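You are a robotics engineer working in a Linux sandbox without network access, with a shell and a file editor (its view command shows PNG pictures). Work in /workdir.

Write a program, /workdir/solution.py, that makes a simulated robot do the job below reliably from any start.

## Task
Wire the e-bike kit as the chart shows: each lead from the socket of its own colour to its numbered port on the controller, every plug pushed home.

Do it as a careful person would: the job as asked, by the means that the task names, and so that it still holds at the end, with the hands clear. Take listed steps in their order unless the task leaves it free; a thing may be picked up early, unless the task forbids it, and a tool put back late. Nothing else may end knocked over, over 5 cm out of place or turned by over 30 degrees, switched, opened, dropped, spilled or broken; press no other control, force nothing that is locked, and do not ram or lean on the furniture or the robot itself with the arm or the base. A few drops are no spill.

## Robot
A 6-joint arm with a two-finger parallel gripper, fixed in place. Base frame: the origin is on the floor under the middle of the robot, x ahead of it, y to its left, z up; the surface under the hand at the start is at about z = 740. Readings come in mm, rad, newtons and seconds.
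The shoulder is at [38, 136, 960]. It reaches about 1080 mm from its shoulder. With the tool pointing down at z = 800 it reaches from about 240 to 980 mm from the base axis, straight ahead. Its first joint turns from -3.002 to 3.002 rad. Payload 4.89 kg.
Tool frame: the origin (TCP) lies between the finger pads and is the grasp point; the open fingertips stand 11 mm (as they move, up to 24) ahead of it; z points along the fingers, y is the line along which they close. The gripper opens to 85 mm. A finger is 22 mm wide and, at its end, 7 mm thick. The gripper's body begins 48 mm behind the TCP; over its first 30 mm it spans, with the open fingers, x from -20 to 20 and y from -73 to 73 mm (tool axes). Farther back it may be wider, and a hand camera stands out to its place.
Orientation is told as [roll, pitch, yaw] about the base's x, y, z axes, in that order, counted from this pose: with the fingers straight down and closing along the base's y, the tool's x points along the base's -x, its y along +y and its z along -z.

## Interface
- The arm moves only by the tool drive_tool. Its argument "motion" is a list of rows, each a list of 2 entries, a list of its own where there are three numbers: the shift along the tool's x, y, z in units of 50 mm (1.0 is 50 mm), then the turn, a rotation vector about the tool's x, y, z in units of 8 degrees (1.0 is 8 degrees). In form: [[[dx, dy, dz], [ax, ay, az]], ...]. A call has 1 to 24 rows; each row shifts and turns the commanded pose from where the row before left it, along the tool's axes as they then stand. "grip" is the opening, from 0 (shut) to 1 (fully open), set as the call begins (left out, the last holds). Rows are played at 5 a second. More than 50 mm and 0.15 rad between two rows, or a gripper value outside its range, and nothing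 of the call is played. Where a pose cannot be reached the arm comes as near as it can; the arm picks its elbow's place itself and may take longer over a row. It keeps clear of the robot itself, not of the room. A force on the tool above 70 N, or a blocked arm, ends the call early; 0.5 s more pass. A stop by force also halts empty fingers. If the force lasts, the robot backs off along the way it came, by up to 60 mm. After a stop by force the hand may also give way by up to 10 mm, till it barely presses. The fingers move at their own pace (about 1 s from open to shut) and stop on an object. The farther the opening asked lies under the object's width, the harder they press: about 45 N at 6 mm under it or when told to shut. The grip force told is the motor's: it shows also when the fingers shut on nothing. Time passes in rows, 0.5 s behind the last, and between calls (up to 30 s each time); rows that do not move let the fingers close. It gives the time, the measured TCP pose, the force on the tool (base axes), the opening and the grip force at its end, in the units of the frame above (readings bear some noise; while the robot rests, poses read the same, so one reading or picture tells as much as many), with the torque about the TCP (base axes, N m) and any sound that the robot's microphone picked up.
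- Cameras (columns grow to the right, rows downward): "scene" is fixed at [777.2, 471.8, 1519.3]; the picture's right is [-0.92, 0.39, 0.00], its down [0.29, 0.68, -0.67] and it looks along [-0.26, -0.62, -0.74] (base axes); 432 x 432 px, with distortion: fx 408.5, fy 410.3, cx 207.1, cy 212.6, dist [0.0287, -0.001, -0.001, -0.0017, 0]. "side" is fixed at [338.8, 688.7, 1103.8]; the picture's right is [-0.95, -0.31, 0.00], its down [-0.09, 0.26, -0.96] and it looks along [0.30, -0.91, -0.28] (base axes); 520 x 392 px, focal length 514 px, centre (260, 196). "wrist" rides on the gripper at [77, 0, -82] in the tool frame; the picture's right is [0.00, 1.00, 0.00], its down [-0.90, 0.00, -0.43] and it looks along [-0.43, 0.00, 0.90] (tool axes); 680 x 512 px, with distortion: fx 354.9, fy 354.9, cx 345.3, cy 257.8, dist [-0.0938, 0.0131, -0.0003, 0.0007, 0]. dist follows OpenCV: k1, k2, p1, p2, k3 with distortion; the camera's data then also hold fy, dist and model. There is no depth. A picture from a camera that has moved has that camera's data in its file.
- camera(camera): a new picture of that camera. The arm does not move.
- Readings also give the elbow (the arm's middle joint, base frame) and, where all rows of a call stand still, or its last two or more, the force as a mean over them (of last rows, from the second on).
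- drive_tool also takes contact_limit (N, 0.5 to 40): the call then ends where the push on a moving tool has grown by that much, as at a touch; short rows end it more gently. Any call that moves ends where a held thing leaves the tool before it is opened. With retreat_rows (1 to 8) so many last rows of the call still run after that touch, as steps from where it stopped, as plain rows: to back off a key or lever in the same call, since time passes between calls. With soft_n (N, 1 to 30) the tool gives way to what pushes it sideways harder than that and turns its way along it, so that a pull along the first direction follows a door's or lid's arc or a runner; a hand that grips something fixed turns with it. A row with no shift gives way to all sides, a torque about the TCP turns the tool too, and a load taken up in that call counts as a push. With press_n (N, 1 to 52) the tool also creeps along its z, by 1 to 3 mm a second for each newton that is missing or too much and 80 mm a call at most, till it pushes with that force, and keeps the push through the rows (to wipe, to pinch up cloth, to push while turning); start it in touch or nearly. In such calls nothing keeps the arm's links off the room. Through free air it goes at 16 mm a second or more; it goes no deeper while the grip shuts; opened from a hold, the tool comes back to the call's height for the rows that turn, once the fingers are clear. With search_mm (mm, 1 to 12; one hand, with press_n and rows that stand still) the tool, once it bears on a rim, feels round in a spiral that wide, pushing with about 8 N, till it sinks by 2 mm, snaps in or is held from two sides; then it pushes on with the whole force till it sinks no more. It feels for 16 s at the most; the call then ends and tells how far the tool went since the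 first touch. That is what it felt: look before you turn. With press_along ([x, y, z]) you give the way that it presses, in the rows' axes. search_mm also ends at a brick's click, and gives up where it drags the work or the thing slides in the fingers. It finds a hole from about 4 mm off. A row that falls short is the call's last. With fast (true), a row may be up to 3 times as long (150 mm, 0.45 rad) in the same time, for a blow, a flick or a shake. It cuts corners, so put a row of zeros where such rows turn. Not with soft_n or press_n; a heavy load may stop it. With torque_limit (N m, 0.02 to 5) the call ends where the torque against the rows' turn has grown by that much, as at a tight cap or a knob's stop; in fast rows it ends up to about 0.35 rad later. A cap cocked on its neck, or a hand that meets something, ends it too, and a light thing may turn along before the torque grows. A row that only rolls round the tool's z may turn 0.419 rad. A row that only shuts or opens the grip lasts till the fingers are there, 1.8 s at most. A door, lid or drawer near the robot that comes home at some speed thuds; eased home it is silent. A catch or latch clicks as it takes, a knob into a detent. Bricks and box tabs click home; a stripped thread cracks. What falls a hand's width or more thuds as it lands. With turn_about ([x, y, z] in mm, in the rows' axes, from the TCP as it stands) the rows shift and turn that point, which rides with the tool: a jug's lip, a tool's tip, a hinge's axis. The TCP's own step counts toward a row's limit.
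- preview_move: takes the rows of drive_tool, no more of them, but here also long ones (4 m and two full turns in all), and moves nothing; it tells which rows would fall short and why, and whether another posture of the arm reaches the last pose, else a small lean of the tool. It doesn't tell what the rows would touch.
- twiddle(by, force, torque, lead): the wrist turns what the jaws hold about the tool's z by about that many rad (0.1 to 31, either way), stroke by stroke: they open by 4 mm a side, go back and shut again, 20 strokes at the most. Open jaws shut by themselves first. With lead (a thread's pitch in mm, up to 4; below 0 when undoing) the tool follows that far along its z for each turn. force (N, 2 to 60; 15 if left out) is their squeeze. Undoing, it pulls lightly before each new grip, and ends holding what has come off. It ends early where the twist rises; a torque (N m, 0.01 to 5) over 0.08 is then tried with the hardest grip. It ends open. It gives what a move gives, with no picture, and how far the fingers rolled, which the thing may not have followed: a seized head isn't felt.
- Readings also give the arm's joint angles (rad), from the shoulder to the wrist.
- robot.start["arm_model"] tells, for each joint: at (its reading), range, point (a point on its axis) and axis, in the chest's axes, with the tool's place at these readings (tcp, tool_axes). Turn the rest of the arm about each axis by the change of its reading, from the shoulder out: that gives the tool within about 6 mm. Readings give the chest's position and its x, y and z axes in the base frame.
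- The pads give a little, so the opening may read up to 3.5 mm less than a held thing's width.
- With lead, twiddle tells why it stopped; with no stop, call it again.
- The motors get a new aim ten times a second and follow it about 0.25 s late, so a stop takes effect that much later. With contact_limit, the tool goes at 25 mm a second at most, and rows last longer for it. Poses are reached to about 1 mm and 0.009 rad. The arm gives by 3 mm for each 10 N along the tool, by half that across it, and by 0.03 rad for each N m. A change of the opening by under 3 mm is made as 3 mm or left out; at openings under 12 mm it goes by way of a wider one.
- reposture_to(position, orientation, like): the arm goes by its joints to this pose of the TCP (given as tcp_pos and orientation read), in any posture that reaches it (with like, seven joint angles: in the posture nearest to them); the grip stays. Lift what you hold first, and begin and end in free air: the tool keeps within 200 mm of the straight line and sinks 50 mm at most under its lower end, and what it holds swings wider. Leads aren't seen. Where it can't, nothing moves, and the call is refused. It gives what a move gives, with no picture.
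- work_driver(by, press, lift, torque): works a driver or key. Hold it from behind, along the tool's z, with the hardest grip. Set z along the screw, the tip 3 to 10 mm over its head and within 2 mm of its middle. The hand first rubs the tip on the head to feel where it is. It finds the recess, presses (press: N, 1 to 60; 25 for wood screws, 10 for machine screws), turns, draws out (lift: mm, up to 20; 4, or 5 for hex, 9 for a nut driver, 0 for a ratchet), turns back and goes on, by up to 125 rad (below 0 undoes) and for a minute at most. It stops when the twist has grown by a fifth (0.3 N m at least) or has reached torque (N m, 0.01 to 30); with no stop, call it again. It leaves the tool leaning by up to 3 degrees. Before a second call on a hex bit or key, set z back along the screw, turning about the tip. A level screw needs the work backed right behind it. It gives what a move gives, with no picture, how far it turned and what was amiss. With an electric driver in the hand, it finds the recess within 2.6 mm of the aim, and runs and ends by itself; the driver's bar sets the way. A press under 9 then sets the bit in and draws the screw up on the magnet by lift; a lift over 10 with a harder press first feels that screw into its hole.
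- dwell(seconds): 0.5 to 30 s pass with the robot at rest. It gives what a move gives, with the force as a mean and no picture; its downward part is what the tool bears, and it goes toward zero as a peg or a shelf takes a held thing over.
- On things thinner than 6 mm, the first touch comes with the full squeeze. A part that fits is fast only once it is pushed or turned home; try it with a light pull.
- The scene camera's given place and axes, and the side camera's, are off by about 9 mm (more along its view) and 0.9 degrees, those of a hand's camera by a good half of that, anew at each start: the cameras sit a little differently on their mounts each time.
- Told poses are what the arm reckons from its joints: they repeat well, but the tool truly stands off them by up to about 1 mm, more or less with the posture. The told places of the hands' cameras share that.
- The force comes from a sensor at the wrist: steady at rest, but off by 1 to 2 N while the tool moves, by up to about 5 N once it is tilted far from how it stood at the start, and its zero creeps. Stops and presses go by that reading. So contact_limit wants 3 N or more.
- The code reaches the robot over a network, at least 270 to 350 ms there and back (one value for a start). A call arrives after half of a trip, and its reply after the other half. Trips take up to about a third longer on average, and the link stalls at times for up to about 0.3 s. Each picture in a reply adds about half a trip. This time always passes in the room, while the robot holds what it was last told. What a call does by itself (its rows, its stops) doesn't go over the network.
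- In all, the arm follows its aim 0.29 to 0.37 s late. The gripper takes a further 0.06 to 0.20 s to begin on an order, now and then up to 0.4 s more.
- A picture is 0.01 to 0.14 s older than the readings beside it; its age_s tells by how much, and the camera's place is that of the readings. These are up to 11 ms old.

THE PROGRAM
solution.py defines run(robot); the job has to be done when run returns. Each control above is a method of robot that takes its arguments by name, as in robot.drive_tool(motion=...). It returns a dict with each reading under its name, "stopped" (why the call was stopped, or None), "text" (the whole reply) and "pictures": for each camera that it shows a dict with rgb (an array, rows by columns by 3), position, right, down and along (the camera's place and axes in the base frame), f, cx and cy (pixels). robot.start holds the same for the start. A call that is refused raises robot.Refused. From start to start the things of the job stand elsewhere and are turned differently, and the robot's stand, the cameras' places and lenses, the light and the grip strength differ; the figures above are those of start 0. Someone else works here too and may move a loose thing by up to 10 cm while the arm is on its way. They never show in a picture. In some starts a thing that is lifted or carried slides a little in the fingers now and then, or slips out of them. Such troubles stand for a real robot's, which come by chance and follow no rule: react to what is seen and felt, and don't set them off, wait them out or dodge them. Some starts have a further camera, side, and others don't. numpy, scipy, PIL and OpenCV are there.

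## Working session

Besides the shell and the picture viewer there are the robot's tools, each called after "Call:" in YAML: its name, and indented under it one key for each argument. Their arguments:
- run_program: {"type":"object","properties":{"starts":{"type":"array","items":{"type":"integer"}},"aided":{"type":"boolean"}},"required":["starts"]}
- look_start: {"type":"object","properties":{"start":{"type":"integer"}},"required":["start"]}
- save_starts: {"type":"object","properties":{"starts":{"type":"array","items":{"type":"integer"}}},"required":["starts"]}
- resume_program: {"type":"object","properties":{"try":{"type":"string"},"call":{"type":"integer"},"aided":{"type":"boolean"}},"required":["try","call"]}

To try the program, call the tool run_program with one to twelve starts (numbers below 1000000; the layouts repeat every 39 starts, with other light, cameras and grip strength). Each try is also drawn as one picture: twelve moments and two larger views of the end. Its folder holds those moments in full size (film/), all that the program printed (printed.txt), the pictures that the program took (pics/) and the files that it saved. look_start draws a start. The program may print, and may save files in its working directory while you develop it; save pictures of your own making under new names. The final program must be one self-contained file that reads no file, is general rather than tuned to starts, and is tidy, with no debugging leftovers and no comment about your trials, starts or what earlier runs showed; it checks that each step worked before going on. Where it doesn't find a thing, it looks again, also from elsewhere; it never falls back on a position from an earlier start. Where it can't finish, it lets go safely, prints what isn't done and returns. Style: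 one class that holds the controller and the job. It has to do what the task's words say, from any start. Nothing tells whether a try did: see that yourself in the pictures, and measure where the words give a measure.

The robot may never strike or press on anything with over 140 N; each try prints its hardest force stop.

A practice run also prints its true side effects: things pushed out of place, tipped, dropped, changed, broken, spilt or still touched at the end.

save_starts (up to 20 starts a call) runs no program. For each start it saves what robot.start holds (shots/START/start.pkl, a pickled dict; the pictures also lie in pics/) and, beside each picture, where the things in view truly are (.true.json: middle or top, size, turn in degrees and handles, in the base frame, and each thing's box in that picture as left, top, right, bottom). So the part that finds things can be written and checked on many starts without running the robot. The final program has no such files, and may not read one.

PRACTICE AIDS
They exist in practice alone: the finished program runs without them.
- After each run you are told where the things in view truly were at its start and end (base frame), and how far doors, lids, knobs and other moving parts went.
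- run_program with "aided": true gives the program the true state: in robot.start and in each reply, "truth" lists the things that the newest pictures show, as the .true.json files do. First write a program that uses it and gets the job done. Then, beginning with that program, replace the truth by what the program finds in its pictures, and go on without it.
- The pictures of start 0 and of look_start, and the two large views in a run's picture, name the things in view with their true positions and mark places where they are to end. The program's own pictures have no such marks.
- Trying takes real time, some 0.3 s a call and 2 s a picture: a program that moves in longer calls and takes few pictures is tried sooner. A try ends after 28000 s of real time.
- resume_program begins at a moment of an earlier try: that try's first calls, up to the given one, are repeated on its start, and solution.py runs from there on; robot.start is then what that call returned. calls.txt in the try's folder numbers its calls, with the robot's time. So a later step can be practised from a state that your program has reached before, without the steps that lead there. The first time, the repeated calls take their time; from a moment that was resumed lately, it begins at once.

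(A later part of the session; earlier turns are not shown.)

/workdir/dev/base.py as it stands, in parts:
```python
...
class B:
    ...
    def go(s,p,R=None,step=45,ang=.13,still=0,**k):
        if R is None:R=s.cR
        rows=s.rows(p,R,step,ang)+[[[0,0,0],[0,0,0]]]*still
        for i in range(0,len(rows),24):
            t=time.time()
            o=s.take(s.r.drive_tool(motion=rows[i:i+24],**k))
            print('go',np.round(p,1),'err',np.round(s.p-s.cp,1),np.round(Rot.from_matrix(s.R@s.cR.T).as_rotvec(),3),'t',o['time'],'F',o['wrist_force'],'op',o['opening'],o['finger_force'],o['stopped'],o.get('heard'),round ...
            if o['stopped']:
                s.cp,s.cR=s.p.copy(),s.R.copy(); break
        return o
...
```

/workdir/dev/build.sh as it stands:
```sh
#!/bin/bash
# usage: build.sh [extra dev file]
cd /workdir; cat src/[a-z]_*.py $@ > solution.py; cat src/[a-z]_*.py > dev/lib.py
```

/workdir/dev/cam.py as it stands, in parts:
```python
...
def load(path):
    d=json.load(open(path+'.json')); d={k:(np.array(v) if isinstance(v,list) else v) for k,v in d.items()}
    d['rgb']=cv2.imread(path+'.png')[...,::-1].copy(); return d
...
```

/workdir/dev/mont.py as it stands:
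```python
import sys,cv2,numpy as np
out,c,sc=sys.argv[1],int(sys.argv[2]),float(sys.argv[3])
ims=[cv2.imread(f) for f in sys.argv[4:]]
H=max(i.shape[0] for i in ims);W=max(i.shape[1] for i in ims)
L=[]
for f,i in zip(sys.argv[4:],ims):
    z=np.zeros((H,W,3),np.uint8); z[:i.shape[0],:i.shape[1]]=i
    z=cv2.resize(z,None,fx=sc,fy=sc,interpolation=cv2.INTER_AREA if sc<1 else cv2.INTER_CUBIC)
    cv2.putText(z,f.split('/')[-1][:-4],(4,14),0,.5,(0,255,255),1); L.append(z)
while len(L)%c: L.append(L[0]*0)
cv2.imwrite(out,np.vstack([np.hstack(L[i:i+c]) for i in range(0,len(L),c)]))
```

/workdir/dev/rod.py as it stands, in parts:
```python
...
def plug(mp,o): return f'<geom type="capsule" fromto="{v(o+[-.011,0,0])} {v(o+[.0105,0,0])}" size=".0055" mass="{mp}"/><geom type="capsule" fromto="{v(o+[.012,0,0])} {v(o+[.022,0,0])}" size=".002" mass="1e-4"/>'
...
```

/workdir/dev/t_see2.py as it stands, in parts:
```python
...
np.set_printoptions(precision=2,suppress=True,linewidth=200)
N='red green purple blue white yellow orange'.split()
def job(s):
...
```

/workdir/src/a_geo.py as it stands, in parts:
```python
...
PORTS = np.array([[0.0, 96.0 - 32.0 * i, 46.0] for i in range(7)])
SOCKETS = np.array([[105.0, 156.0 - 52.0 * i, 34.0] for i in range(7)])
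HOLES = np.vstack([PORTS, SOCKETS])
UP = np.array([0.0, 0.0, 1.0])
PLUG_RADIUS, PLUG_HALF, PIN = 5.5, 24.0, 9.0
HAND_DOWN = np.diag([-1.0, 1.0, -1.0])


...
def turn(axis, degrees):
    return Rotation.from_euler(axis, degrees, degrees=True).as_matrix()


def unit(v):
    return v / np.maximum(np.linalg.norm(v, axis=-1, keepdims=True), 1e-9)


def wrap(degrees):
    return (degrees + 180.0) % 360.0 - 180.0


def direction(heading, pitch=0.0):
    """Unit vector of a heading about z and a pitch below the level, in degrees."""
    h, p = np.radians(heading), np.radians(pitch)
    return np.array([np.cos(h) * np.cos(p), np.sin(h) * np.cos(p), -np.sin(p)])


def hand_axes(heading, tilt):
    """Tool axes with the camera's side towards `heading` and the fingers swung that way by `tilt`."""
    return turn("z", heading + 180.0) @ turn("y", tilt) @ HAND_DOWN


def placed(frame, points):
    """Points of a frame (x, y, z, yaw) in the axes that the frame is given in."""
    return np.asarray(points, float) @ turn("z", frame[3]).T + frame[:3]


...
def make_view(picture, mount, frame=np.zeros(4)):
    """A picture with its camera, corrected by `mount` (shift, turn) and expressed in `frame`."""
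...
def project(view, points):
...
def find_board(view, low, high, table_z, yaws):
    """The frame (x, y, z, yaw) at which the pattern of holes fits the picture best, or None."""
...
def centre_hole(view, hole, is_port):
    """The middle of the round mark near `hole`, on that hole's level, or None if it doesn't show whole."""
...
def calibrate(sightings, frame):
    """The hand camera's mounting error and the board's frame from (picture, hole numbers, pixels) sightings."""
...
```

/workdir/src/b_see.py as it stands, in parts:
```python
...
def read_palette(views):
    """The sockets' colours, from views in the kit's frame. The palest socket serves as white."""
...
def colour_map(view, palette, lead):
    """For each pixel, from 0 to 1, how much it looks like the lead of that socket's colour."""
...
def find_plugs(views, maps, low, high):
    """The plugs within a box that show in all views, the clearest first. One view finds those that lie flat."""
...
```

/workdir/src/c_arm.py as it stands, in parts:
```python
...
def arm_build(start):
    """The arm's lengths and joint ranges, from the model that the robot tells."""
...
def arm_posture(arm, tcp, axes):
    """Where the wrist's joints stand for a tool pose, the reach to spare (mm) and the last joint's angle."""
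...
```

```bash
cd /workdir && python3 - <<'E'
s=open('src/a_geo.py').read()
s=s.replace('''def hand_axes(heading, tilt):
    """Tool axes with the camera's side towards `heading` and the fingers swung that way by `tilt`."""
    return turn("z", heading + 180.0) @ turn("y", tilt) @ HAND_DOWN
''','''def hand_axes(heading, tilt, roll=0.0):
    """Tool axes with the camera's side towards `heading` and the fingers swung that way by `tilt`."""
    return turn("ZYX", [heading + 180.0, tilt, roll]) @ HAND_DOWN


def pose_with(point, at, heading, tilt, roll=0.0):
    """The pose (x, y, z, heading, tilt, roll) that brings a point of the tool's frame to `at`."""
    return np.r_[at - hand_axes(heading, tilt, roll) @ point, heading, tilt, roll]


def shifted(pose, by):
    return np.r_[pose[:3] + by, pose[3:]]


def box(x, y, z):
    return np.array([x, y, z], float).T


def corners(bounds):
    return np.array(list(itertools.product(*bounds.T)))
''')
s=s.replace('''UP = np.array''','''FITTINGS = np.array([
    [(-47, -190, 0), (283, 190, 12)],       # board
    [(-37, -123, 0), (29, 123, 46)],        # controller
    [(91, -170, 0), (119, 170, 34)],        # sockets
    [(155, -178, 0), (195, 75, 30)],        # rear light and sensors
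    [(226, -192, 0), (266, 192, 84)],       # handlebar
    [(216, -14, 60), (276, 28, 112)],       # lamp
    [(214, 68, 60), (266, 138, 99)],        # display
    [(186, 155, 52), (230, 240, 74)],       # brake lever
    *[[(281 + 25 * i, -220, 0), (470, 220, 43 * (i + 1))] for i in range(6)]], float)   # leaning chart
UP = np.array''')
s=s.replace('''HAND_DOWN = np.diag([-1.0, 1.0, -1.0])
''','''
# The hand, in mm in the tool's frame.
HAND_DOWN = np.diag([-1.0, 1.0, -1.0])
EYE = np.array([77.0, 0.0, -82.0])
FINGER_END, FINGER_HALF = 23.5, 11.0
HAND_BALLS = np.array([(86, 12, -97, 20), (86, -12, -97, 20), (55, 0, -110, 16), (-35, 15, -97, 22), (-35, -15, -97, 22),
                       (0, 0, -115, 45), (0, 0, -170, 44), (0, 42, -62, 22), (0, -42, -62, 22), (0, 0, -70, 26),
                       (0, 35, -35, 18), (0, -35, -35, 18), (0, 13, -10, 12), (0, -13, -10, 12)], float)
''')
open('src/a_geo.py','w').write(s)
s=open('src/c_arm.py').read()
s+='''

def clearance(balls, boxes):
    """The least gap between balls (x, y, z, radius) and boxes (low, high)."""
    outside = np.maximum(boxes[:, 0] - balls[:, None, :3], balls[:, None, :3] - boxes[:, 1])
    return (np.linalg.norm(np.maximum(outside, 0), axis=-1) - balls[:, 3:]).min()


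def poses_between(start, end, step, turn_step):
    change = end - start
    count = max(1.0, np.linalg.norm(change[:3]) / step, np.linalg.norm(change[3:]) / turn_step)
    return list(np.linspace(start, end, int(np.ceil(count)) + 1)[1:])


def motion_rows(poses):
    """The rows that lead from each pose to the next."""
    rows = []
    for here, there in zip(poses, poses[1:]):
        axes = hand_axes(*here[3:])
        swing = Rotation.from_matrix(axes.T @ hand_axes(*there[3:])).as_rotvec(degrees=True)
        rows.append([((there - here)[:3] @ axes / 50).tolist(), (swing / 8).tolist()])
    return rows
'''
open('src/c_arm.py','w').write(s)
E
cat > src/d_job.py <<'E'


class Setback(Exception):
    """A step did not work out; the job goes on from a fresh look."""


class Wiring:
    """Drives the robot through the job. All poses and points are in the kit's frame once that is found."""

    def __init__(self, robot):
        self.robot = robot
        self.arm = arm_build(robot.start)
        self.frame, self.mount = np.zeros(4), np.zeros(6)
        self.obstacles = np.array([box((-2e3, 2e3), (-2e3, 2e3), (0, 740))])
        self.reading = robot.start
        self.aim = self.pose()
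        self.palette = None
        self.filled = set()

    # ------------------------------------------------------------ moving

    def pose(self):
        """The measured pose."""
        back = turn("z", -self.frame[3])
        yaw, tilt, roll = Rotation.from_euler("xyz", self.reading["orientation"]).as_euler("ZYX", degrees=True)
        return self.unwound(np.r_[back @ (self.reading["tcp_pos"] - self.frame[:3]), yaw + 180 - self.frame[3], tilt, roll])

    def posture(self, pose):
        return arm_posture(self.arm, placed(self.frame, pose[:3]), hand_axes(pose[3] + self.frame[3], *pose[4:]))

    def unwound(self, pose):
        """The pose with its heading counted the way that the last joint turns to it."""
        posture = self.posture(pose)
        near = 180 + posture.swing - posture.roll - self.frame[3]
        return np.r_[pose[:3], near + wrap(pose[3] - near), pose[4:]]

    def gap(self, pose):
        """How far the hand and wrist, the fingertips apart, keep from all that is fixed."""
        joints = (self.posture(pose).joints - self.frame[:3]) @ turn("z", self.frame[3])
        balls = np.vstack([np.c_[pose[:3] + HAND_BALLS[:, :3] @ hand_axes(*pose[3:]).T, HAND_BALLS[:, 3]],
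                           np.c_[joints, np.full(3, 66)]])
        plugs = [[HOLES[hole] - [5, 5, 0], HOLES[hole] + [5, 5, 40]] for hole in self.filled]
        return clearance(balls, np.array([*self.obstacles, *plugs]))

    def feasible(self, pose, margin=4.0):
        posture = self.posture(pose)
        return (posture.spare > 6 and posture.out > 150 and abs(posture.roll) < self.arm.roll - 5
                and self.gap(pose) > margin)

    def drawn_in(self, pose):
        """The pose, moved level towards the arm's root as far as its reach needs."""
        for _ in range(40):
            posture = self.posture(pose)
            if posture.spare > 12:
                break
            pose = shifted(pose, -8 * direction(posture.swing - self.frame[3]))
        return pose

    def path(self, poses, step=45.0, turn_step=7.5):
        path = [self.aim]
        for pose in poses:
            path += poses_between(path[-1], self.unwound(pose), step, turn_step)
        return path

    def playable(self, poses):
        rows = motion_rows(self.path(poses, 200, 40))
        return not self.robot.preview_move(motion=rows[:24]).get("would fall short")

    def move(self, *poses, step=45.0, still=0, **options):
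        """Goes through the poses. Returns whether a touch, if one is asked for, ended the move."""
        path = self.path(poses, step)
        path += path[-1:] * still
        for first in range(0, len(path) - 1, 24):
            part = path[first:first + 25]
            self.reading = self.robot.drive_tool(motion=motion_rows(part), **options)
            off = self.pose() - part[-1]
            if self.reading["stopped"] or np.linalg.norm(off[:3]) > 20 or np.linalg.norm(off[3:]) > 5:
                self.aim = self.pose()
                if "contact_limit" in options and self.reading["stopped"]:
                    return True
                raise Setback(self.reading["stopped"] or "the arm fell short of its aim")
            self.aim = part[-1]
        return False

    def route(self, goal, lowest):
        """Poses that lead to the goal clear of everything, crossing at `lowest` or higher; None without any."""
        for height in (lowest, lowest + 70, lowest + 140):
            ends = [shifted(pose, max(height - pose[2], 0) * UP) for pose in (self.aim, self.unwound(goal))]
            poses = [self.drawn_in(pose) for pose in [ends[0]] + poses_between(*ends, 180, 60)] + [goal]
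            if all(self.gap(pose) > 2 for pose in self.path(poses)[2:]) and self.playable(poses):
                return poses
        return None

    def travel(self, goals, lowest=230.0, **options):
        """Goes to the first of the goals that can be reached, and returns it."""
        for goal in itertools.islice(filter(self.feasible, goals), 12):
            poses = self.route(goal, lowest)
            if poses:
                self.move(*poses, **options)
                return goal
        raise Setback("no way leads there")

    # ------------------------------------------------------------ looking

    def picture(self):
        return self.robot.camera(camera="wrist")["pictures"]["wrist"]

    def view(self):
        return make_view(self.picture(), self.mount, self.frame)

    @staticmethod
    def look_poses(target, distance, heading, tilt):
        """Poses that show the target a little above the picture's middle, the nearest to the wish first."""
        changes = sorted(itertools.product(range(-180, 180, 20), range(-40, 31, 10)), key=lambda c: abs(c[0]) + 3 * abs(c[1]))
        point = EYE + distance * turn("y", -17.5) @ UP
        return [pose_with(point, target, heading + swing, tilt + lean) for swing, lean in changes]

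    def look(self, target, distance, heading, tilt, lowest=230.0):
        self.travel(self.look_poses(target, distance, heading, tilt), lowest, grip=1, still=1)
        return self.picture()

    def find_kit(self):
        """Finds the board, and from its holes the error in the hand camera's mounting."""
        for spot in ([680, -140], [680, 200], [600, -400], [450, 0], [850, 0]):
            view = make_view(self.look(np.r_[spot, 760], 480, 180, 10), self.mount)
            frame = find_board(view, np.array(spot) - [330, 460], np.array(spot) + [330, 460], 740, np.arange(-40, 41))
            if frame is not None:
                break
        else:
            raise Setback("the board is not in sight")
        self.adopt(frame)
        sightings = []
        for distance, heading, tilt in [(300, 180, 20), (190, 180, 0), (260, 90, 20), (230, 40, 10), (260, 270, 20)]:
            picture = self.look([45, 0, 40], distance, heading, tilt, lowest=0)
            view = make_view(picture, self.mount)
            near = find_board(view, frame[:2] - [140, 240], frame[:2] + [240, 240], frame[2], frame[3] + np.arange(-2, 2.1, 0.5))
            if near is not None:
                found = {i: centre_hole(view, hole, i < 7) for i, hole in enumerate(placed(near, HOLES))}
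                found = {i: hole for i, hole in found.items() if hole is not None}
                if len(found) > 4:
                    sightings.append((picture, list(found), project(view, np.array(list(found.values())))))
            if len(sightings) > 1:
                self.mount, frame, miss = calibrate(sightings, frame)
        if len(sightings) < 3 or miss > 1:
            raise Setback("the board's holes cannot be measured")
        self.adopt(frame)
        views = [make_view(picture, self.mount, frame) for picture, _, _ in sightings]
        self.palette = read_palette(views)
        return views

    def adopt(self, frame):
        self.frame = frame
        self.aim = self.pose()
        self.obstacles = np.array([*FITTINGS, box((-2e3, 2e3), (-2e3, 2e3), (-50, 0)),
                                   box((-2e3, 2e3), (-2e3, -535), (0, 2e3)), box((470, 2e3), (-2e3, 2e3), (0, 2e3))])

    def lead_map(self, view, lead):
        """The lead's colour map without the open fingers and the fixed things of that colour."""
        likeness = colour_map(view, self.palette, lead)
        socket = np.array([SOCKETS[lead] - [15, 15, 23], SOCKETS[lead] + [15, 15, 1]])
        shapes = [corners(bounds) for bounds in (FITTINGS if lead == self.palette.pale else [socket, FITTINGS[3]])]
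        pose = self.pose()
        shapes += [pose[:3] + corners(box((-14, 14), (40 * side, 80 * side), (-40, 13))) @ hand_axes(*pose[3:]).T
                   for side in (-1, 1)]
        for shape in shapes:
            blank_out(view, likeness, shape)
        return likeness

    def inspect(self, lead, near, heading, lowest=230.0):
        """The lead's plugs around a place, from two pictures taken side by side across `heading`."""
        def aside(pose, by):
            return shifted(pose, by * direction(pose[3] + 90))

        middles = self.look_poses(near, 215, heading, 15)
        first = self.travel((aside(pose, 65) for pose in middles if self.feasible(aside(pose, -65)) and self.feasible(pose)),
                            lowest, grip=1, still=1)
        views, maps = [], []
        for last in (False, True):
            views.append(self.view())
            maps.append(self.lead_map(views[-1], lead))
            if not last:
                self.move(aside(first, -130), still=1)
        return find_plugs(views, maps, near - 90, near + 90)
E
cat >> src/b_see.py <<'E'


def blank_out(view, image, shape):
    """Clears the image where the convex hull of the points shows."""
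    points = np.linspace(shape[:, None], shape[None], 9).reshape(-1, 3)
    points = points[unit(points - view.eye) @ view.axes[:, 2] > 0.45]
    if len(points):
        cv2.fillConvexPoly(image, cv2.convexHull(project(view, points).round().astype(np.int32)), 0)
E
cat > dev/x1.py <<'E'

import pickle,time,traceback
N='red green purple blue white yellow orange'.split()
class X(Wiring):
    def __init__(s,r): super().__init__(r); s.log=[]; s.tag=''
    def picture(s):
        p=super().picture(); s.log.append(dict(pic=p,tag=s.tag,pose=s.pose(),frame=s.frame,mount=s.mount,pal=s.palette,truth=s.reading.get('truth'))); return p
    def tr(s,lead): return [(np.round((t['centre']-s.frame[:3])@turn('z',s.frame[3]),1).tolist(),t['yaw'],t['tilt']) for t in s.reading.get('truth',[]) if t['name']==N[lead]+' plug']
    def say(s,*a): print(f"[{s.reading['time']:.0f} p{len(s.log)}]",*a)
    def grasp(s,plug,th=35):
        flat=abs(plug.pitch)<5 and plug.centre[2]<8
        p=0 if flat else plug.pitch; a=direction(plug.heading,p); up=direction(plug.heading,p-90); c=plug.centre.copy()
        if flat: c[2]=5.5
        D=min(9,((c-3*a)[2]-(0 if flat else .5))/up[2])
        g=pose_with([-11,0,23.5],c-3*a-D*up,plug.heading,90-th-p)
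        s.travel([shifted(g,55*up)],0,grip=.3)
        s.move(shifted(g,3*up),step=15,still=1); s.aim=s.pose()
        if flat:
            t=s.move(shifted(g,-5*UP),step=1,contact_limit=3); z=s.pose()[2]-g[2]; s.say('table',t,z); c[2]+=z
        else: s.move(g)
        s.move(s.aim,grip=0,still=2); P=s.pose(); R=hand_axes(*P[3:]); tip=(c+24*a-P[:3])@R; s.say('grasp',s.reading['opening'],tip); tip[1]=0
        if not 9<s.reading['opening']<13: raise Setback('miss')
        return tip
    def insert(s,lead,hole,h,tip,th=35):
        g=pose_with(tip,HOLES[hole],h,-th)
        s.move(shifted(g,4*UP),step=15,still=2); s.aim=s.pose(); F0=np.array(s.reading['wrist_force']); s.tag=f'over {lead} {hole}'; s.picture(); s.say('over',s.gap(g),s.tr(lead))
        def rep(t): s.say(t,(s.pose()-g)[:3],s.reading['wrist_force']-F0,'snap' in s.reading['text'])
        for off in (0,2.5,-2.5,5,-5):
            g2=shifted(g,off*direction(h)); s.move(shifted(g2,3*UP)); s.move(shifted(g2,-5*UP),step=2,still=2); rep(f'try{off}')
            if s.reading['wrist_force'][2]-F0[2]<8: break
            s.move(shifted(g2,3*UP))
        s.move(shifted(g2,-21*UP),step=2,still=2); rep('push')
        s.move(shifted(g2,-10*UP),step=4,still=2); rep('ease'); s.say(s.tr(lead))
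        s.move(s.aim,grip=.25,still=1); s.filled.add(hole)
        s.move(shifted(s.aim,-90*hand_axes(h,-th)[:,2]),step=15)
    def shots(s):
        for c in ('scene','side'):
            try: s.robot.camera(camera=c)
            except Exception: pass
    def lead(s,lead,port,guess,h1,side,land,h2):
        s.tag=f'first {lead}'
        P=s.inspect(lead,guess.centre,guess.heading); s.say(N[lead],[(p.centre,round(p.heading),round(p.pitch),round(p.score,2)) for p in P],s.tr(lead))
        P=P[:2]; p=max(P,key=lambda p:-side*p.centre@direction(P[0].heading+90))
        tip=s.grasp(p); s.move(shifted(s.aim,60*UP),step=15); s.tag=f'held {lead}'; s.picture()
        py=PORTS[port,1]; L=np.array([land[0],py+land[1],0])
        s.travel([np.r_[L[:2],340,h1,55,0]],340,step=30,still=3)
        g=pose_with(tip,PORTS[port],h1,-35)
        s.move(np.r_[L[:2],290,h1,55,0],np.r_[(L[:2]+g[:2])/2,170,h1,10,0],shifted(g,30*UP),step=20)
        s.insert(lead,port,h1,tip); s.tag=f'free {lead}'
        P=s.inspect(lead,np.array([-110,py+land[1]/2,50]),270,0); s.shots(); s.say('free',[(p.centre,round(p.heading),round(p.pitch),round(p.score,2)) for p in P],s.tr(lead))
        p=[p for p in P if p.centre[0]<-25 or p.centre[2]<40][0]
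        tip=s.grasp(p); s.move(shifted(s.aim,60*UP),step=15); s.tag=f'held2 {lead}'; s.picture()
        g=pose_with(tip,SOCKETS[lead],h2,-35)
        s.move(np.r_[-80,py,240,s.aim[3],45,0],np.r_[40,(py+g[1])/2,260,h2,30,0],shifted(g,120*UP),shifted(g,30*UP),step=20)
        s.insert(lead,7+lead,h2,tip); s.tag=f'done {lead}'
        s.look([45,0,60],330,270,20); s.shots()
def run(robot):
    np.set_printoptions(precision=1,suppress=True,linewidth=200)
    s=X(robot)
    try:
        s.find_kit(); s.say(s.frame)
        v=make_view(s.look([0,250,0],420,270,15),s.mount,s.frame)
        G={l:find_plugs([v],[s.lead_map(v,l)],np.array([-300,0]),np.array([300,500]))[0] for l in (1,3)}
        k={400:0}.get(round(robot.start['tcp_pos'][0]),None)
        k=KEYS.index(min(KEYS,key=lambda a:np.abs(np.array(a)-robot.start['tcp_pos']).sum()))
        h1,side,land,h2=VAR[k]; s.say(VAR[k])
        s.lead(3,1,G[3],h1,side,land,h2)
        s.lead(1,3,G[1],h1,side,land,h2)
    except Exception: traceback.print_exc(limit=-3,file=__import__('sys').stdout)
    pickle.dump(s.log,open('log.pkl','wb')); print(' '*3000)
VAR=[(270,1,(-200,60),315),(270,-1,(-200,60),315),(315,1,(-200,100),315),(225,1,(-200,0),45)]
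E
python3 -c "
import pickle
print('KEYS=',[pickle.load(open(f'shots/{s}/start.pkl','rb'))['tcp_pos'] for s in (0,2,8,10)])" >> dev/x1.py; for s in 0 2 8 10; do ls shots/$s/pics | grep side.png; done; dev/build.sh dev/x1.py; python3 -c "import solution"
```

```text
000_side.png
000_side.png
000_side.png
000_side.png
```

Call:
run_program:
  starts: [0,2,8,10]
  aided: true

```text
start 0: the program ran to its end; ended at 100 s after 58 calls; force stops 1, the hardest at 86 N; side effects: none; picture: runs/009_start0/film.png
truly, at the start (base frame, mm): red lead middle [392.0, -414.0, 743.0]; red plug middle [387.0, -317.0, 746.0], turned -8.0 degrees; red plug middle [426.0, -323.0, 746.0], turned -8.0 degrees; green lead middle [617.0, 155.0, 743.0]; green plug middle [589.0, 62.0, 746.0], turned -4.0 degrees; green plug middle [629.0, 59.0, 746.0], turned -4.0 degrees; purple lead middle [681.0, -532.0, 743.0]; purple plug middle [669.0, -436.0, 746.0], turned -4.0 degrees; purple plug middle [708.0, -439.0, 746.0], turned -4.0 degrees; blue lead middle [425.0, 48.0, 743.0]; blue plug middle [408.0, -47.0, 746.0], turned 2.0 degrees; blue plug middle [448.0, -46.0, 746.0], turned 2.0 degrees; white lead middle [771.0, 188.0, 743.0]; white plug middle [749.0, 93.0, 746.0], turned -1.0 degrees; white plug middle [789.0, 92.0, 746.0], turned -1.0 degrees; yellow lead middle [671.0, 217.0, 743.0]
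truly, at the end (base frame, mm): red lead middle [392.0, -414.0, 743.0]; red plug middle [387.0, -317.0, 746.0], turned -8.0 degrees; red plug middle [426.0, -323.0, 746.0], turned -8.0 degrees; green lead middle [617.0, 155.0, 743.0]; green plug middle [589.0, 62.0, 746.0], turned -3.0 degrees; green plug middle [629.0, 59.0, 746.0], turned -4.0 degrees; purple lead middle [681.0, -532.0, 743.0]; purple plug middle [669.0, -436.0, 746.0], turned -4.0 degrees; purple plug middle [708.0, -439.0, 746.0], turned -4.0 degrees; blue lead middle [578.0, -7.0, 764.0]; blue plug middle [546.0, -91.0, 795.0], turned -71.0 degrees; blue plug middle [475.0, -46.0, 754.0], turned -49.0 degrees; white lead middle [771.0, 188.0, 743.0]; white plug middle [749.0, 93.0, 746.0], turned -1.0 degrees; white plug middle [789.0, 92.0, 746.0], turned -1.0 degrees; yellow lead middle [671.0, 217.0, 743.0]

start 2: the program ran to its end; ended at 213 s after 118 calls; force stops 1, the hardest at 70 N; side effects: green lead a is still touched; picture: runs/009_start2/film.png
truly, at the start (base frame, mm): red lead middle [632.0, -515.0, 743.0]; red plug middle [607.0, -420.0, 746.0], turned 8.0 degrees; red plug middle [638.0, -422.0, 746.0], turned 9.0 degrees; green lead middle [688.0, 248.0, 743.0]; green plug middle [674.0, 151.0, 746.0], turned 4.0 degrees; green plug middle [714.0, 154.0, 746.0], turned 4.0 degrees; purple lead middle [791.0, -494.0, 743.0]; purple plug middle [761.0, -401.0, 746.0], turned 7.0 degrees; purple plug middle [801.0, -397.0, 746.0], turned 7.0 degrees; blue lead middle [557.0, 251.0, 743.0]; blue plug middle [536.0, 156.0, 746.0], turned 0.0 degrees; blue plug middle [576.0, 156.0, 746.0], turned 0.0 degrees; white lead middle [877.0, 216.0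, 743.0]; white plug middle [858.0, 121.0, 746.0], turned 1.0 degrees; white plug middle [898.0, 121.0, 746.0], turned 1.0 degrees; yellow lead middle [793.0, 230.0, 743.0]
truly, at the end (base frame, mm): red lead middle [632.0, -515.0, 743.0]; red plug middle [607.0, -420.0, 746.0], turned 8.0 degrees; red plug middle [638.0, -422.0, 746.0], turned 9.0 degrees; green lead middle [671.0, -54.0, 858.0]; green plug middle [742.0, -25.0, 802.0], turned -51.0 degrees; green plug middle [637.0, -130.0, 800.0], turned -90.0 degrees; purple lead middle [791.0, -494.0, 743.0]; purple plug middle [761.0, -401.0, 746.0], turned 7.0 degrees; purple plug middle [801.0, -397.0, 746.0], turned 7.0 degrees; blue lead middle [702.0, -82.0, 872.0]; blue plug middle [742.0, -130.0, 788.0], turned -63.0 degrees; blue plug middle [637.0, -66.0, 800.0], turned -90.0 degrees; white lead middle [877.0, 216.0, 743.0]; white plug middle [858.0, 121.0, 746.0], turned 1.0 degrees; white plug middle [898.0, 121.0, 746.0], turned 1.0 degrees; yellow lead middle [793.0, 230.0, 743.0]

start 8: the program ran to its end; ended at 55 s after 34 calls; force stops 0; side effects: blue lead a is still touched; picture: runs/009_start8/film.png
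truly, at the start (base frame, mm): red lead middle [556.0, -483.0, 743.0]; red plug middle [510.0, -397.0, 746.0], turned 17.0 degrees; red plug middle [548.0, -386.0, 746.0], turned 17.0 degrees; green lead middle [681.0, 230.0, 743.0]; green plug middle [637.0, 143.0, 746.0], turned -14.0 degrees; green plug middle [676.0, 133.0, 746.0], turned -14.0 degrees; purple lead middle [787.0, -464.0, 743.0]; purple plug middle [760.0, -371.0, 746.0], turned 5.0 degrees; purple plug middle [800.0, -368.0, 746.0], turned 5.0 degrees; blue lead middle [483.0, 242.0, 743.0]; blue plug middle [484.0, 145.0, 746.0], turned 14.0 degrees; blue plug middle [523.0, 154.0, 746.0], turned 14.0 degrees; white lead middle [796.0, 252.0, 743.0]; white plug middle [800.0, 155.0, 746.0], turned 14.0 degrees; white plug middle [839.0, 164.0, 746.0], turned 15.0 degrees; yellow lead middle [741.0, 200.0, 743.0]
truly, at the end (base frame, mm): red lead middle [556.0, -483.0, 743.0]; red plug middle [510.0, -397.0, 746.0], turned 17.0 degrees; red plug middle [548.0, -386.0, 746.0], turned 17.0 degrees; green lead middle [681.0, 230.0, 743.0]; green plug middle [637.0, 143.0, 746.0], turned -14.0 degrees; green plug middle [676.0, 133.0, 746.0], turned -14.0 degrees; purple lead middle [787.0, -464.0, 743.0]; purple plug middle [760.0, -371.0, 746.0], turned 5.0 degrees; purple plug middle [800.0, -368.0, 746.0], turned 5.0 degrees; blue lead middle [477.0, 238.0, 764.0]; blue plug middle [484.0, 144.0, 806.0], turned -24.0 degrees; blue plug middle [527.0, 155.0, 746.0], turned 14.0 degrees; white lead middle [796.0, 252.0, 743.0]; white plug middle [800.0, 155.0, 746.0], turned 14.0 degrees; white plug middle [839.0, 164.0, 746.0], turned 15.0 degrees; yellow lead middle [741.0, 200.0, 743.0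]

start 10: the program ran to its end; ended at 244 s after 135 calls; force stops 0; side effects: none; picture: runs/009_start10/film.png
truly, at the start (base frame, mm): red lead middle [598.0, -552.0, 743.0]; red plug middle [554.0, -465.0, 746.0], turned 15.0 degrees; red plug middle [593.0, -454.0, 746.0], turned 15.0 degrees; green lead middle [644.0, 219.0, 743.0]; green plug middle [623.0, 124.0, 746.0], turned 0.0 degrees; green plug middle [663.0, 123.0, 746.0], turned 0.0 degrees; purple lead middle [807.0, -512.0, 743.0]; purple plug middle [766.0, -424.0, 746.0], turned 14.0 degrees; purple plug middle [805.0, -414.0, 746.0], turned 14.0 degrees; blue lead middle [552.0, 190.0, 743.0]; blue plug middle [484.0, 121.0, 746.0], turned -32.0 degrees; blue plug middle [518.0, 99.0, 746.0], turned -32.0 degrees; white lead middle [802.0, 208.0, 743.0]; white plug middle [800.0, 111.0, 746.0], turned 12.0 degrees; white plug middle [840.0, 119.0, 746.0], turned 12.0 degrees; yellow lead middle [710.0, 210.0, 743.0]
truly, at the end (base frame, mm): red lead middle [598.0, -552.0, 743.0]; red plug middle [554.0, -465.0, 746.0], turned 15.0 degrees; red plug middle [593.0, -454.0, 746.0], turned 15.0 degrees; green lead middle [633.0, -133.0, 867.0]; green plug middle [587.0, -180.0, 800.0], turned -134.0 degrees; green plug middle [682.0, -96.0, 784.0], turned -73.0 degrees; purple lead middle [807.0, -512.0, 743.0]; purple plug middle [766.0, -424.0, 746.0], turned 14.0 degrees; purple plug middle [805.0, -414.0, 746.0], turned 14.0 degrees; blue lead middle [625.0, -182.0, 850.0]; blue plug middle [588.0, -116.0, 801.0], turned -134.0 degrees; blue plug middle [693.0, -179.0, 793.0], turned 136.0 degrees; white lead middle [802.0, 208.0, 743.0]; white plug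 middle [800.0, 111.0, 746.0], turned 12.0 degrees; white plug middle [840.0, 119.0, 746.0], turned 12.0 degrees; yellow lead middle [710.0, 210.0, 743.0]
```

```bash
cd /workdir; for s in 0 2 8 10; do echo == $s; cut -c1-230 runs/009_start$s/printed.txt | sed 's/array//g; s/  */ /g'; done
```

```text
== 0
[32 p6] [ 537.5 -181.6 740.5 0.4]
[36 p7] (270, 1, (-200, 60), 315)
[42 p9] blue [(([-88.6, 136. , 5.9]), -89, -1, np.float64(1.0)), (([-128.5, 134.9, 6.3]), -89, -1, np.float64(0.99)), (([-113.2, 136.8, 54.5]), -85, 1, np.float64(0.72))] [([-128.4, 135.5, 5.5], 2.0, 90), (
[51 p9] table True -0.28480022858635934
[53 p9] grasp 11.8 [ 8.2 0.5 41.8]
[67 p11] over 35.095632850222756 [([-1.0, 64.6, 73.5], -89.0, 3), ([-54.4, 140.0, 13.5], -79.0, 57)]
[70 p11] try0 [ 0.2 0. -1.3] [-0.2 0.8 8.4] False
[75 p11] try2.5 [ 0.5 -2.5 -1.5] [0. 0.7 7.2] False
[78 p11] push [ 0.5 -5. -8.2] [-1.3 0.1 33.4] False
[80 p11] ease [ 0.6 -3.3 -7.7] [ 1.3 -2.3 3.1] False
[80 p11] [([0.0, 61.6, 69.5], -89.0, 0), ([-54.4, 138.0, 13.5], -80.0, 57)]
[90 p13] free [(([-60.6, 135. , 13.9]), -149, -2, np.float64(0.95))] [([9.2, 90.5, 54.5], -71.0, 106), ([-61.4, 136.0, 13.5], -49.0, 83)]
Traceback (most recent call last):
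 File "solution.py", line 607, in lead
 tip=s.grasp(p); s.move(shifted(s.aim,60*UP),step=15); s.tag=f'held2 {lead}'; s.picture()
 File "solution.py", line 572, in grasp
 s.move(shifted(g,3*up),step=15,still=1); s.aim=s.pose()
 ~~~~~~^^^^^^^^^^^^^^^^^^^^^^^^^^^^^^^^^
 File "solution.py", line 453, in move
 raise Setback(self.reading["stopped"] or "the arm fell short of its aim")
<run_path>.Setback: stopped in row 5: the force on the tool passed its limit at 86 N (the readings are from after the stop); the commanded pose is now the measured one
 
== 2
[30 p6] [ 636.6 -130.3 741.3 -0.3]
[34 p7] (270, -1, (-200, 60), 315)
[40 p9] blue [(([-62.3, 285.8, 5.3]), -91, 0, np.float64(0.99)), (([-102.2, 286.2, 5.2]), -90, 0, np.float64(0.99)), (([-76.9, 287.7, 55.6]), -94, 1, np.float64(0.74))] [([-102.0, 285.8, 4.7], 0.0, 90), ([-62
[49 p9] table True -0.6563235496161752
[51 p9] grasp 11.5 [ 8.6 -0.1 42.2]
[65 p11] over 35.69583854322191 [([-139.4, 156.6, 10.7], 141.0, 65), ([0.1, 64.3, 74.7], -91.0, 1)]
[69 p11] try0 [ 0.1 -0. -3.6] [-1.3 0.5 5.3] False
[72 p11] push [ -0.1 -0.4 -11.7] [-4.6 2.9 24.4] True
[74 p11] ease [ 0.2 0.2 -11.3] [ 0. -0.2 -6.6] False
[74 p11] [([-139.4, 156.6, 10.7], 143.0, 65), ([0.1, 64.3, 58.7], -90.0, 1)]
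[85 p13] free [(([-138.7, 155.1, 13.3]), -174, 26, np.float64(0.98))] [([-139.4, 156.6, 10.7], 143.0, 65), ([0.1, 64.3, 58.7], -90.0, 1)]
[97 p13] grasp 12.4 [12.2 -0.1 40.4]
[111 p15] over 4.6422337789951165 [([104.4, 1.8, 59.7], -65.0, 2), ([0.1, 64.3, 58.7], -90.0, 1)]
[115 p15] try0 [ 0.5 0.4 -1.9] [-0.7 0.9 5.2] False
[118 p15] push [ 1.5 -0.8 -10.8] [ 1.3 0.2 21.6] True
[120 p15] ease [ 1.3 -0.5 -10.5] [ 4.7 -1.5 -4.8] False
[120 p15] [([105.4, 1.8, 46.7], -63.0, 1), ([0.1, 64.3, 58.7], -90.0, 1)]
[136 p18] green [(([ 75.1, 284.3, 6.4]), -87, 0, np.float64(0.92)), (([ 36.3, 282.6, 7.8]), -85, -3, np.float64(0.9)), (([ 60.2, 285.4, 55. ]), -88, -4, np.float64(0.82))] [([36.0, 281.4, 4.7], 4.0, 90), ([76.0
[145 p18] table True -0.5563235496161631
[148 p18] grasp 11.5 [ 8.5 1.2 42.4]
[164 p20] over 35.74416308097585 [([-152.0, 88.5, 10.7], 141.0, 65), ([-0.6, 1.3, 74.7], -90.0, 1)]
[168 p20] try0 [ 0.2 0.2 -3.4] [-0.3 1.3 5.5] False
[171 p20] push [ 0.2 -0.4 -11.9] [-1.6 4.5 23.2] True
[173 p20] ease [ 0.3 0.3 -11.6] [ 1.5 -0.8 -6. ] False
[173 p20] [([-152.0, 87.5, 10.7], 144.0, 65), ([0.4, 0.3, 58.7], -90.0, 0)]
[183 p22] free [(([-151.7, 87.1, 12.5]), -172, 23, np.float64(0.97))] [([-152.0, 87.5, 10.7], 145.0, 65), ([0.4, 0.3, 58.7], -90.0, 1)]
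[195 p22] grasp 12.4 [11.6 1. 41.4]
[210 p24] over -16.710153212037085 [([102.9, 106.8, 64.7], -64.0, 2), ([0.4, 0.3, 58.7], -90.0, 1)]
Traceback (most recent call last):
 File "solution.py", line 610, in lead
 s.insert(lead,7+lead,h2,tip); s.tag=f'done {lead}'
 ~~~~~~~~^^^^^^^^^^^^^^^^^^^^
 File "solution.py", line 584, in insert
 g2=shifted(g,off*direction(h)); s.move(shifted(g2,3*UP)); s.move(shifted(g2,-5*UP),step=2,still=2); rep(f'try{off}')
 ~~~~~~^^^^^^^^^^^^^^^^^^^^^^^^^^^^^^^^^^
 File "solution.py", line 453, in move
 raise Setback(self.reading["stopped"] or "the arm fell short of its aim")
<run_path>.Setback: stopped in row 1: the force on the tool passed its limit at 70 N (the readings are from after the stop); the commanded pose is now the measured one
 
== 8
[31 p6] [ 586.8 -128.8 741.2 -0.4]
[35 p7] (315, 1, (-200, 100), 315)
[41 p9] blue [(([-104.9, 275.1, 5.4]), -77, 0, np.float64(0.99)), (([-66.1, 284. , 5.5]), -77, 0, np.float64(0.99)), (([-81.2, 282.3, 53.6]), -75, 4, np.float64(0.7))] [([-104.5, 273.2, 4.8], 14.0, 90), ([-65
[50 p9] table True -0.9574520229399113
[53 p9] grasp 11.5 [ 9.1 0.4 42.9]
Traceback (most recent call last):
 File "solution.py", line 622, in run
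 s.lead(3,1,G[3],h1,side,land,h2)
 ~~~~~~^^^^^^^^^^^^^^^^^^^^^^^^^^
 File "solution.py", line 601, in lead
 s.travel([np.r_[L[:2],340,h1,55,0]],340,step=30,still=3)
 ~~~~~~~~^^^^^^^^^^^^^^^^^^^^^^^^^^^^^^^^^^^^^^^^^^^^^^^^
 File "solution.py", line 473, in travel
 raise Setback("no way leads there")
<run_path>.Setback: no way leads there
 
== 10
[29 p6] [ 586.5 -180.6 740.5 0.4]
[33 p7] (225, 1, (-200, 0), 45)
[40 p9] blue [(([-66.9, 281. , 5.4]), -123, -1, np.float64(1.0)), (([-100.4, 302.6, 5.3]), -123, -1, np.float64(0.99)), (([-87.6, 296.3, 53.8]), -122, -5, np.float64(0.71))] [([-100.5, 302.3, 5.5], -32.0, 90)
[48 p9] table True -0.5701146357519811
[50 p9] grasp 11.5 [ 8.7 -0.2 42.5]
[64 p11] over 35.9918655917821 [([-0.1, 63.6, 73.5], -134.0, 3), ([-83.9, 97.2, 14.5], -81.0, 53)]
[68 p11] try0 [ 0.9 -0.9 -1. ] [-1.3 2.1 11.1] False
[72 p11] try2.5 [-1.4 -2. -0.6] [-1.2 1.5 10.5] False
[77 p11] try-2.5 [ 2.1 1.9 -2.7] [-1.3 1.6 4.1] False
[80 p11] push [ 1.9 1. -10.5] [-5.7 5.5 24.1] True
[81 p11] ease [ 2.2 1.5 -10. ] [-2.2 1. -2.3] False
[81 p11] [([1.9, 64.6, 60.5], -134.0, 4), ([-83.9, 97.2, 15.5], -82.0, 52)]
[92 p13] free [(([-84.1, 96.8, 13.8]), -173, 27, np.float64(0.99))] [([1.9, 64.6, 60.5], -134.0, 3), ([-83.9, 97.2, 15.5], -82.0, 52)]
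[105 p13] grasp 11.5 [12.1 0.1 40.5]
[119 p15] over -14.39349059984172 [([1.9, 64.6, 60.5], -134.0, 3), ([106.5, -0.1, 61.5], 137.0, 9)]
[122 p15] try0 [ 1.2 0.6 -2.7] [1.6 1.8 5.6] False
[125 p15] push [ 2. 1.7 -8. ] [-4.2 5.2 30.1] False
[127 p15] ease [ 1.6 1.4 -7.7] [3. 3.1 4.2] False
[127 p15] [([1.9, 64.6, 60.5], -134.0, 2), ([107.5, 1.9, 52.5], 136.0, 8)]
[148 p18] green [(([ 77.5, 303.8, 5.6]), -92, -2, np.float64(0.98)), (([ 37.6, 304.6, 5.5]), -91, -1, np.float64(0.95)), (([ 52.3, 305.5, 56.2]), -93, 4, np.float64(0.78))] [([38.6, 304.4, 5.5], 0.0, 90), ([78.
[157 p18] table True -0.6701146357520038
[159 p18] grasp 11.5 [ 8.6 0.2 42.5]
[175 p20] over 35.92868020729682 [([-0.5, -0.4, 71.5], -135.0, 0), ([-94.4, 24.3, 12.5], -60.0, 60)]
[179 p20] try0 [-0.2 0.1 -3.2] [-1. 2.9 5. ] False
[182 p20] push [ 0. 0.2 -10.7] [-2.9 6.3 26.1] True
[184 p20] ease [ 0.1 0.6 -10.4] [ 0. 0.8 -3.2] False
[184 p20] [([0.5, 0.6, 59.5], -135.0, 1), ([-94.4, 24.3, 12.5], -61.0, 60)]
[194 p22] free [(([-93.1, 24.5, 11.9]), -157, 22, np.float64(0.98)), (([-101.4, 21.6, 22.6]), 156, 81, np.float64(0.63))] [([0.5, 0.6, 59.5], -134.0, 1), ([-92.4, 24.2, 12.5], -62.0, 60)]
[206 p22] grasp 12.0 [11.6 0.4 41.7]
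[220 p24] over 4.850988077237066 [([0.5, 0.6, 59.5], -134.0, 1), ([106.2, 103.9, 61.5], 145.0, 9)]
[224 p24] try0 [-0. -0.5 -2.5] [-1.2 0.6 7.3] False
[227 p24] push [ 2.7 2.2 -11.5] [ 2.7 5.4 21.6] False
[229 p24] ease [-0.3 -0.5 -9.2] [-0.4 0.3 -0.3] False
[229 p24] [([0.5, 0.6, 59.5], -134.0, 1), ([106.2, 104.9, 57.5], 136.0, 24)]
 
```

```bash
cd /workdir && python3 dev/mont.py dev/m.png 4 0.9 $(ls runs/009_start2/pics/*side.png | tail -3) $(ls runs/009_start0/pics/*side.png | tail -1) $(ls runs/009_start10/pics/*side.png | tail -4) $(ls runs/009_start2/pics/*scene.png | tail -2) $(ls runs/009_start10/pics/*scene.png | tail -2)
```

```text
(no output)
```

View /workdir/dev/m.png

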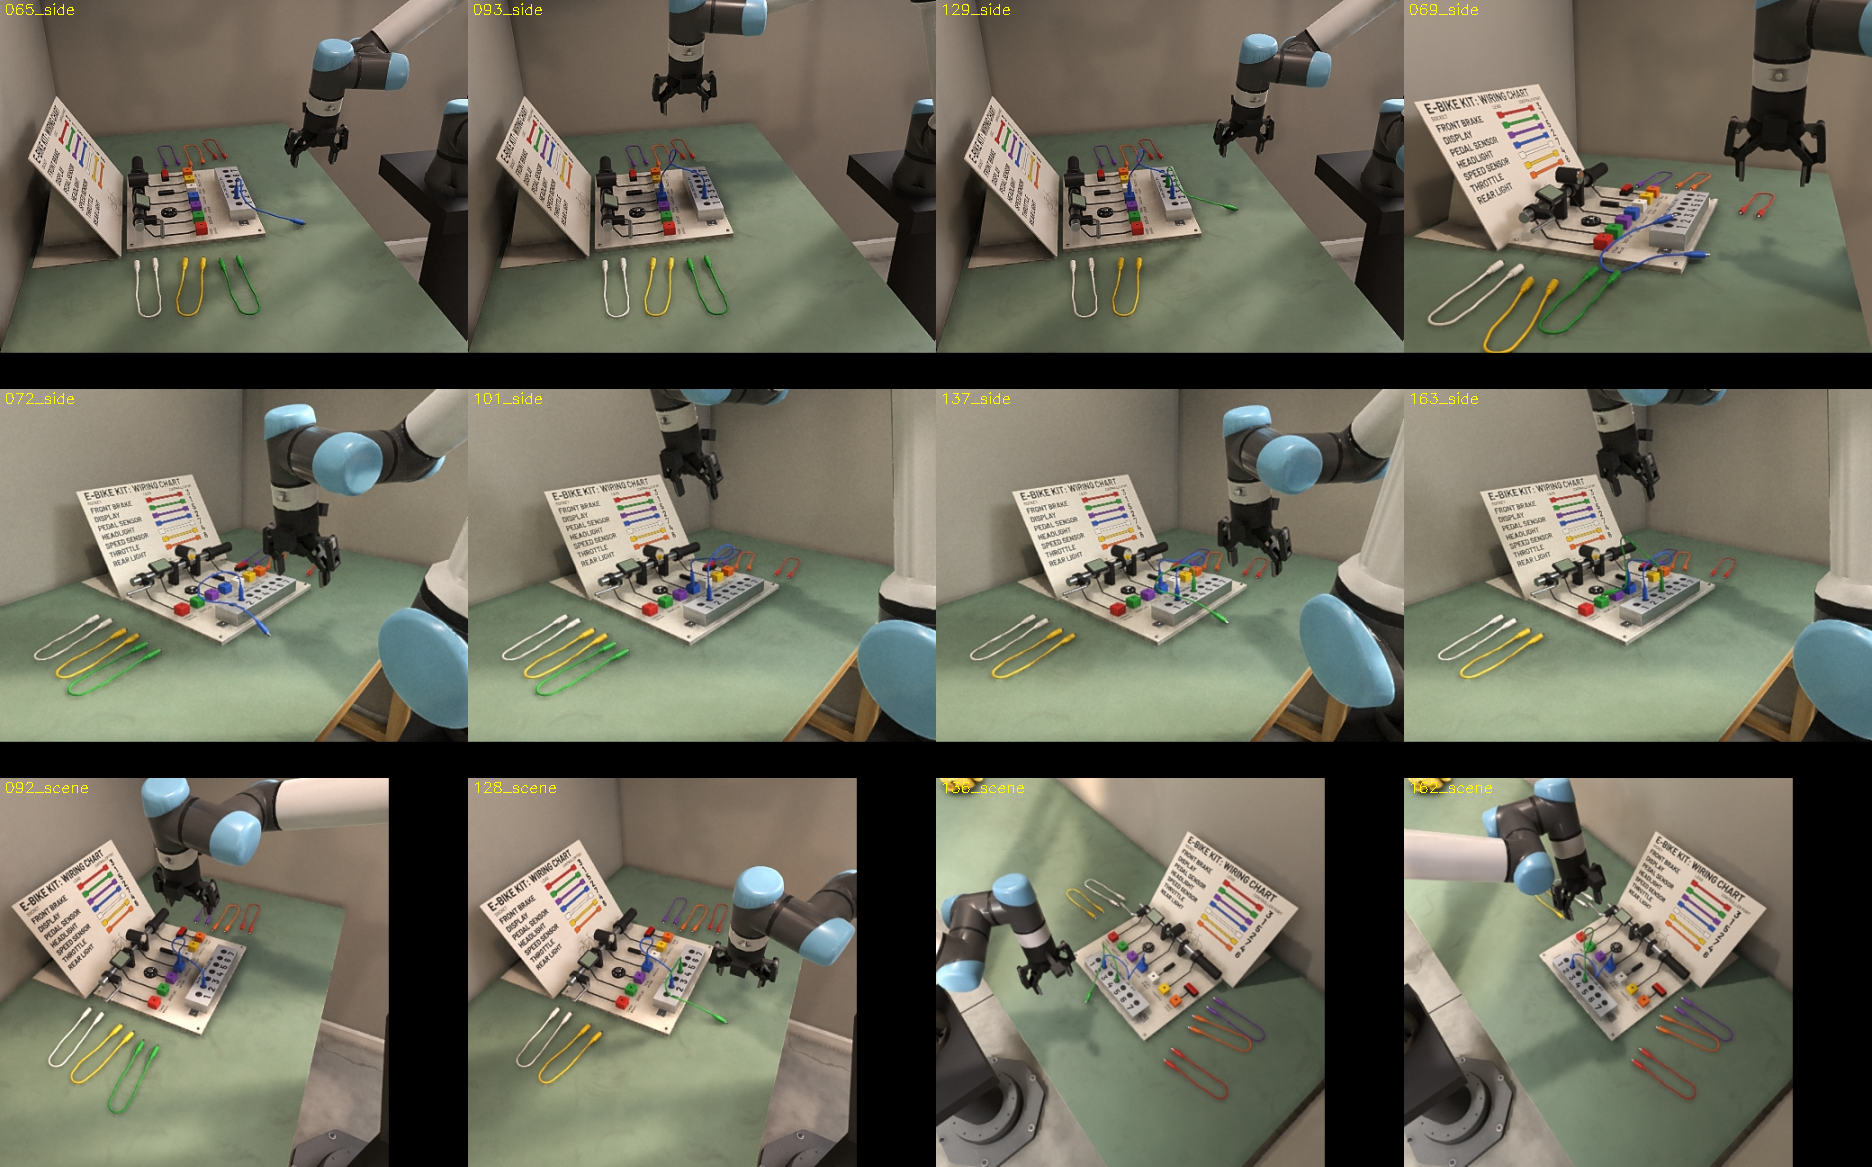

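```bash
cd /workdir && cat > dev/t_hand.py <<'E'
import sys,time,glob; sys.path.insert(0,'dev')
from lib import *
import pickle
np.set_printoptions(precision=1,suppress=True,linewidth=200)
N='red green purple blue white yellow orange'.split(); W=[]
for f in sorted(glob.glob(sys.argv[1]+'/log.pkl')):
    for e in pickle.load(open(f,'rb')):
        if e['tag'][:4] not in('held','over'): continue
        lead=int(e['tag'].split()[1]); v=make_view(e['pic'],e['mount'],e['frame']); P=e['pose']; R=hand_axes(*P[3:])
        T=[(((t['centre']-e['frame'][:3])@turn('z',e['frame'][3])-P[:3])@R,t['yaw'],t['tilt']) for t in e['truth'] if t['name']==N[lead]+' plug']
        t=min(T,key=lambda t:np.linalg.norm(t[0])); print(f[5:17],e['tag'],P[3:],t,(v.eye-P[:3])@R)
        c=project(v,P[:3]+R@[-5.5,0,23]).astype(int); m=colour_map(v,e['pal'],lead); sl=np.s_[c[1]-85:c[1]+85,c[0]-22:c[0]+22]
        W.append(np.vstack([(255*(v.rgb[sl][...,::-1]/255)**.6).astype(np.uint8),np.dstack([m[sl]*255]*3).astype(np.uint8)]))
cv2.imwrite('dev/m.png',cv2.resize(np.hstack(W),None,fx=2.2,fy=2.2,interpolation=cv2.INTER_CUBIC))
E
python3 dev/t_hand.py 'runs/009*'
```

```text
009_start0/l held 3 [271.1  55.1  -0.1] (array([-5.3,  0.1, 21.5]), -8.0, 90) [ 72.5  -2.9 -77.8]
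009_start0/l over 3 1 [270.  -35.2   0. ] (array([-6.1,  0.4, 21.7]), -89.0, 3) [ 72.1  -3.  -78.8]
009_start10/ held 3 [237.4  55.    0.3] (array([-5.1, -0.3, 22.7]), 143.0, 90) [ 75.6   4.9 -83.4]
009_start10/ over 3 1 [225.4 -35.   -0. ] (array([-5. , -0.6, 22.6]), -134.0, 3) [ 75.4   4.6 -84.4]
009_start10/ held2 3 [186.8  27.8   0.1] (array([-1.3, -0.7, 20.2]), -82.0, 54) [ 75.8   4.3 -83.9]
009_start10/ over 3 10 [ 44.8 -34.8  -0.2] (array([-0.7,  0.6, 19.5]), 137.0, 9) [ 74.5   5.7 -83.8]
009_start10/ held 1 [268.7  54.6   0.1] (array([-4.9, -0.2, 23.1]), -146.0, 90) [ 75.7   5.2 -83.4]
009_start10/ over 1 3 [224.8 -35.5   0.1] (array([-5. , -0.8, 22.5]), -135.0, 0) [ 75.3   4.7 -84.2]
009_start10/ held2 1 [202.8  34.    0.5] (array([-2.6, -0.4, 20.4]), -62.0, 60) [ 75.7   4.9 -83.7]
009_start10/ over 1 8 [ 45.2 -35.6  -0.4] (array([-2.7,  0.9, 20.6]), 145.0, 9) [ 74.6   5.5 -83.4]
009_start2/l held 3 [269.3  55.4   0.2] (array([-5.3,  0.2, 22.5]), 121.0, 90) [ 74.9   0.4 -81.9]
009_start2/l over 3 1 [269.8 -34.8  -0.1] (array([-5.4, -0.5, 22.7]), -91.0, 1) [ 74.3   0.1 -83. ]
009_start2/l held2 3 [185.8  28.8  -0.3] (array([-2.4,  0.5, 23.7]), 144.0, 65) [ 74.5   0.  -82.5]
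009_start2/l over 3 10 [315.4 -34.7  -0.2] (array([-2. , -0.5, 23.7]), -65.0, 2) [ 74.5   0.6 -82.7]
009_start2/l held 1 [273.2  55.    0.3] (array([-5.6, -0.5, 22.9]), -6.0, 90) [ 74.6   0.4 -81.8]
009_start2/l over 1 3 [269.9 -34.8  -0.1] (array([-5.2,  0.2, 23.6]), -90.0, 1) [ 74.6   0.7 -83.1]
009_start2/l held2 1 [187.9  31.8  -0.3] (array([-3.5, -0.2, 23.8]), 147.0, 67) [ 74.4  -0.1 -82. ]
009_start2/l over 1 8 [315.6 -33.5  -0.3] (array([-3. , -0.1, 23.9]), -64.0, 2) [ 78.1   0.5 -82.3]
009_start8/l held 3 [283.   54.9   0. ] (array([-3.7,  0.5, 25.4]), -10.0, 90) [ 74.9  -3.6 -77. ]
```

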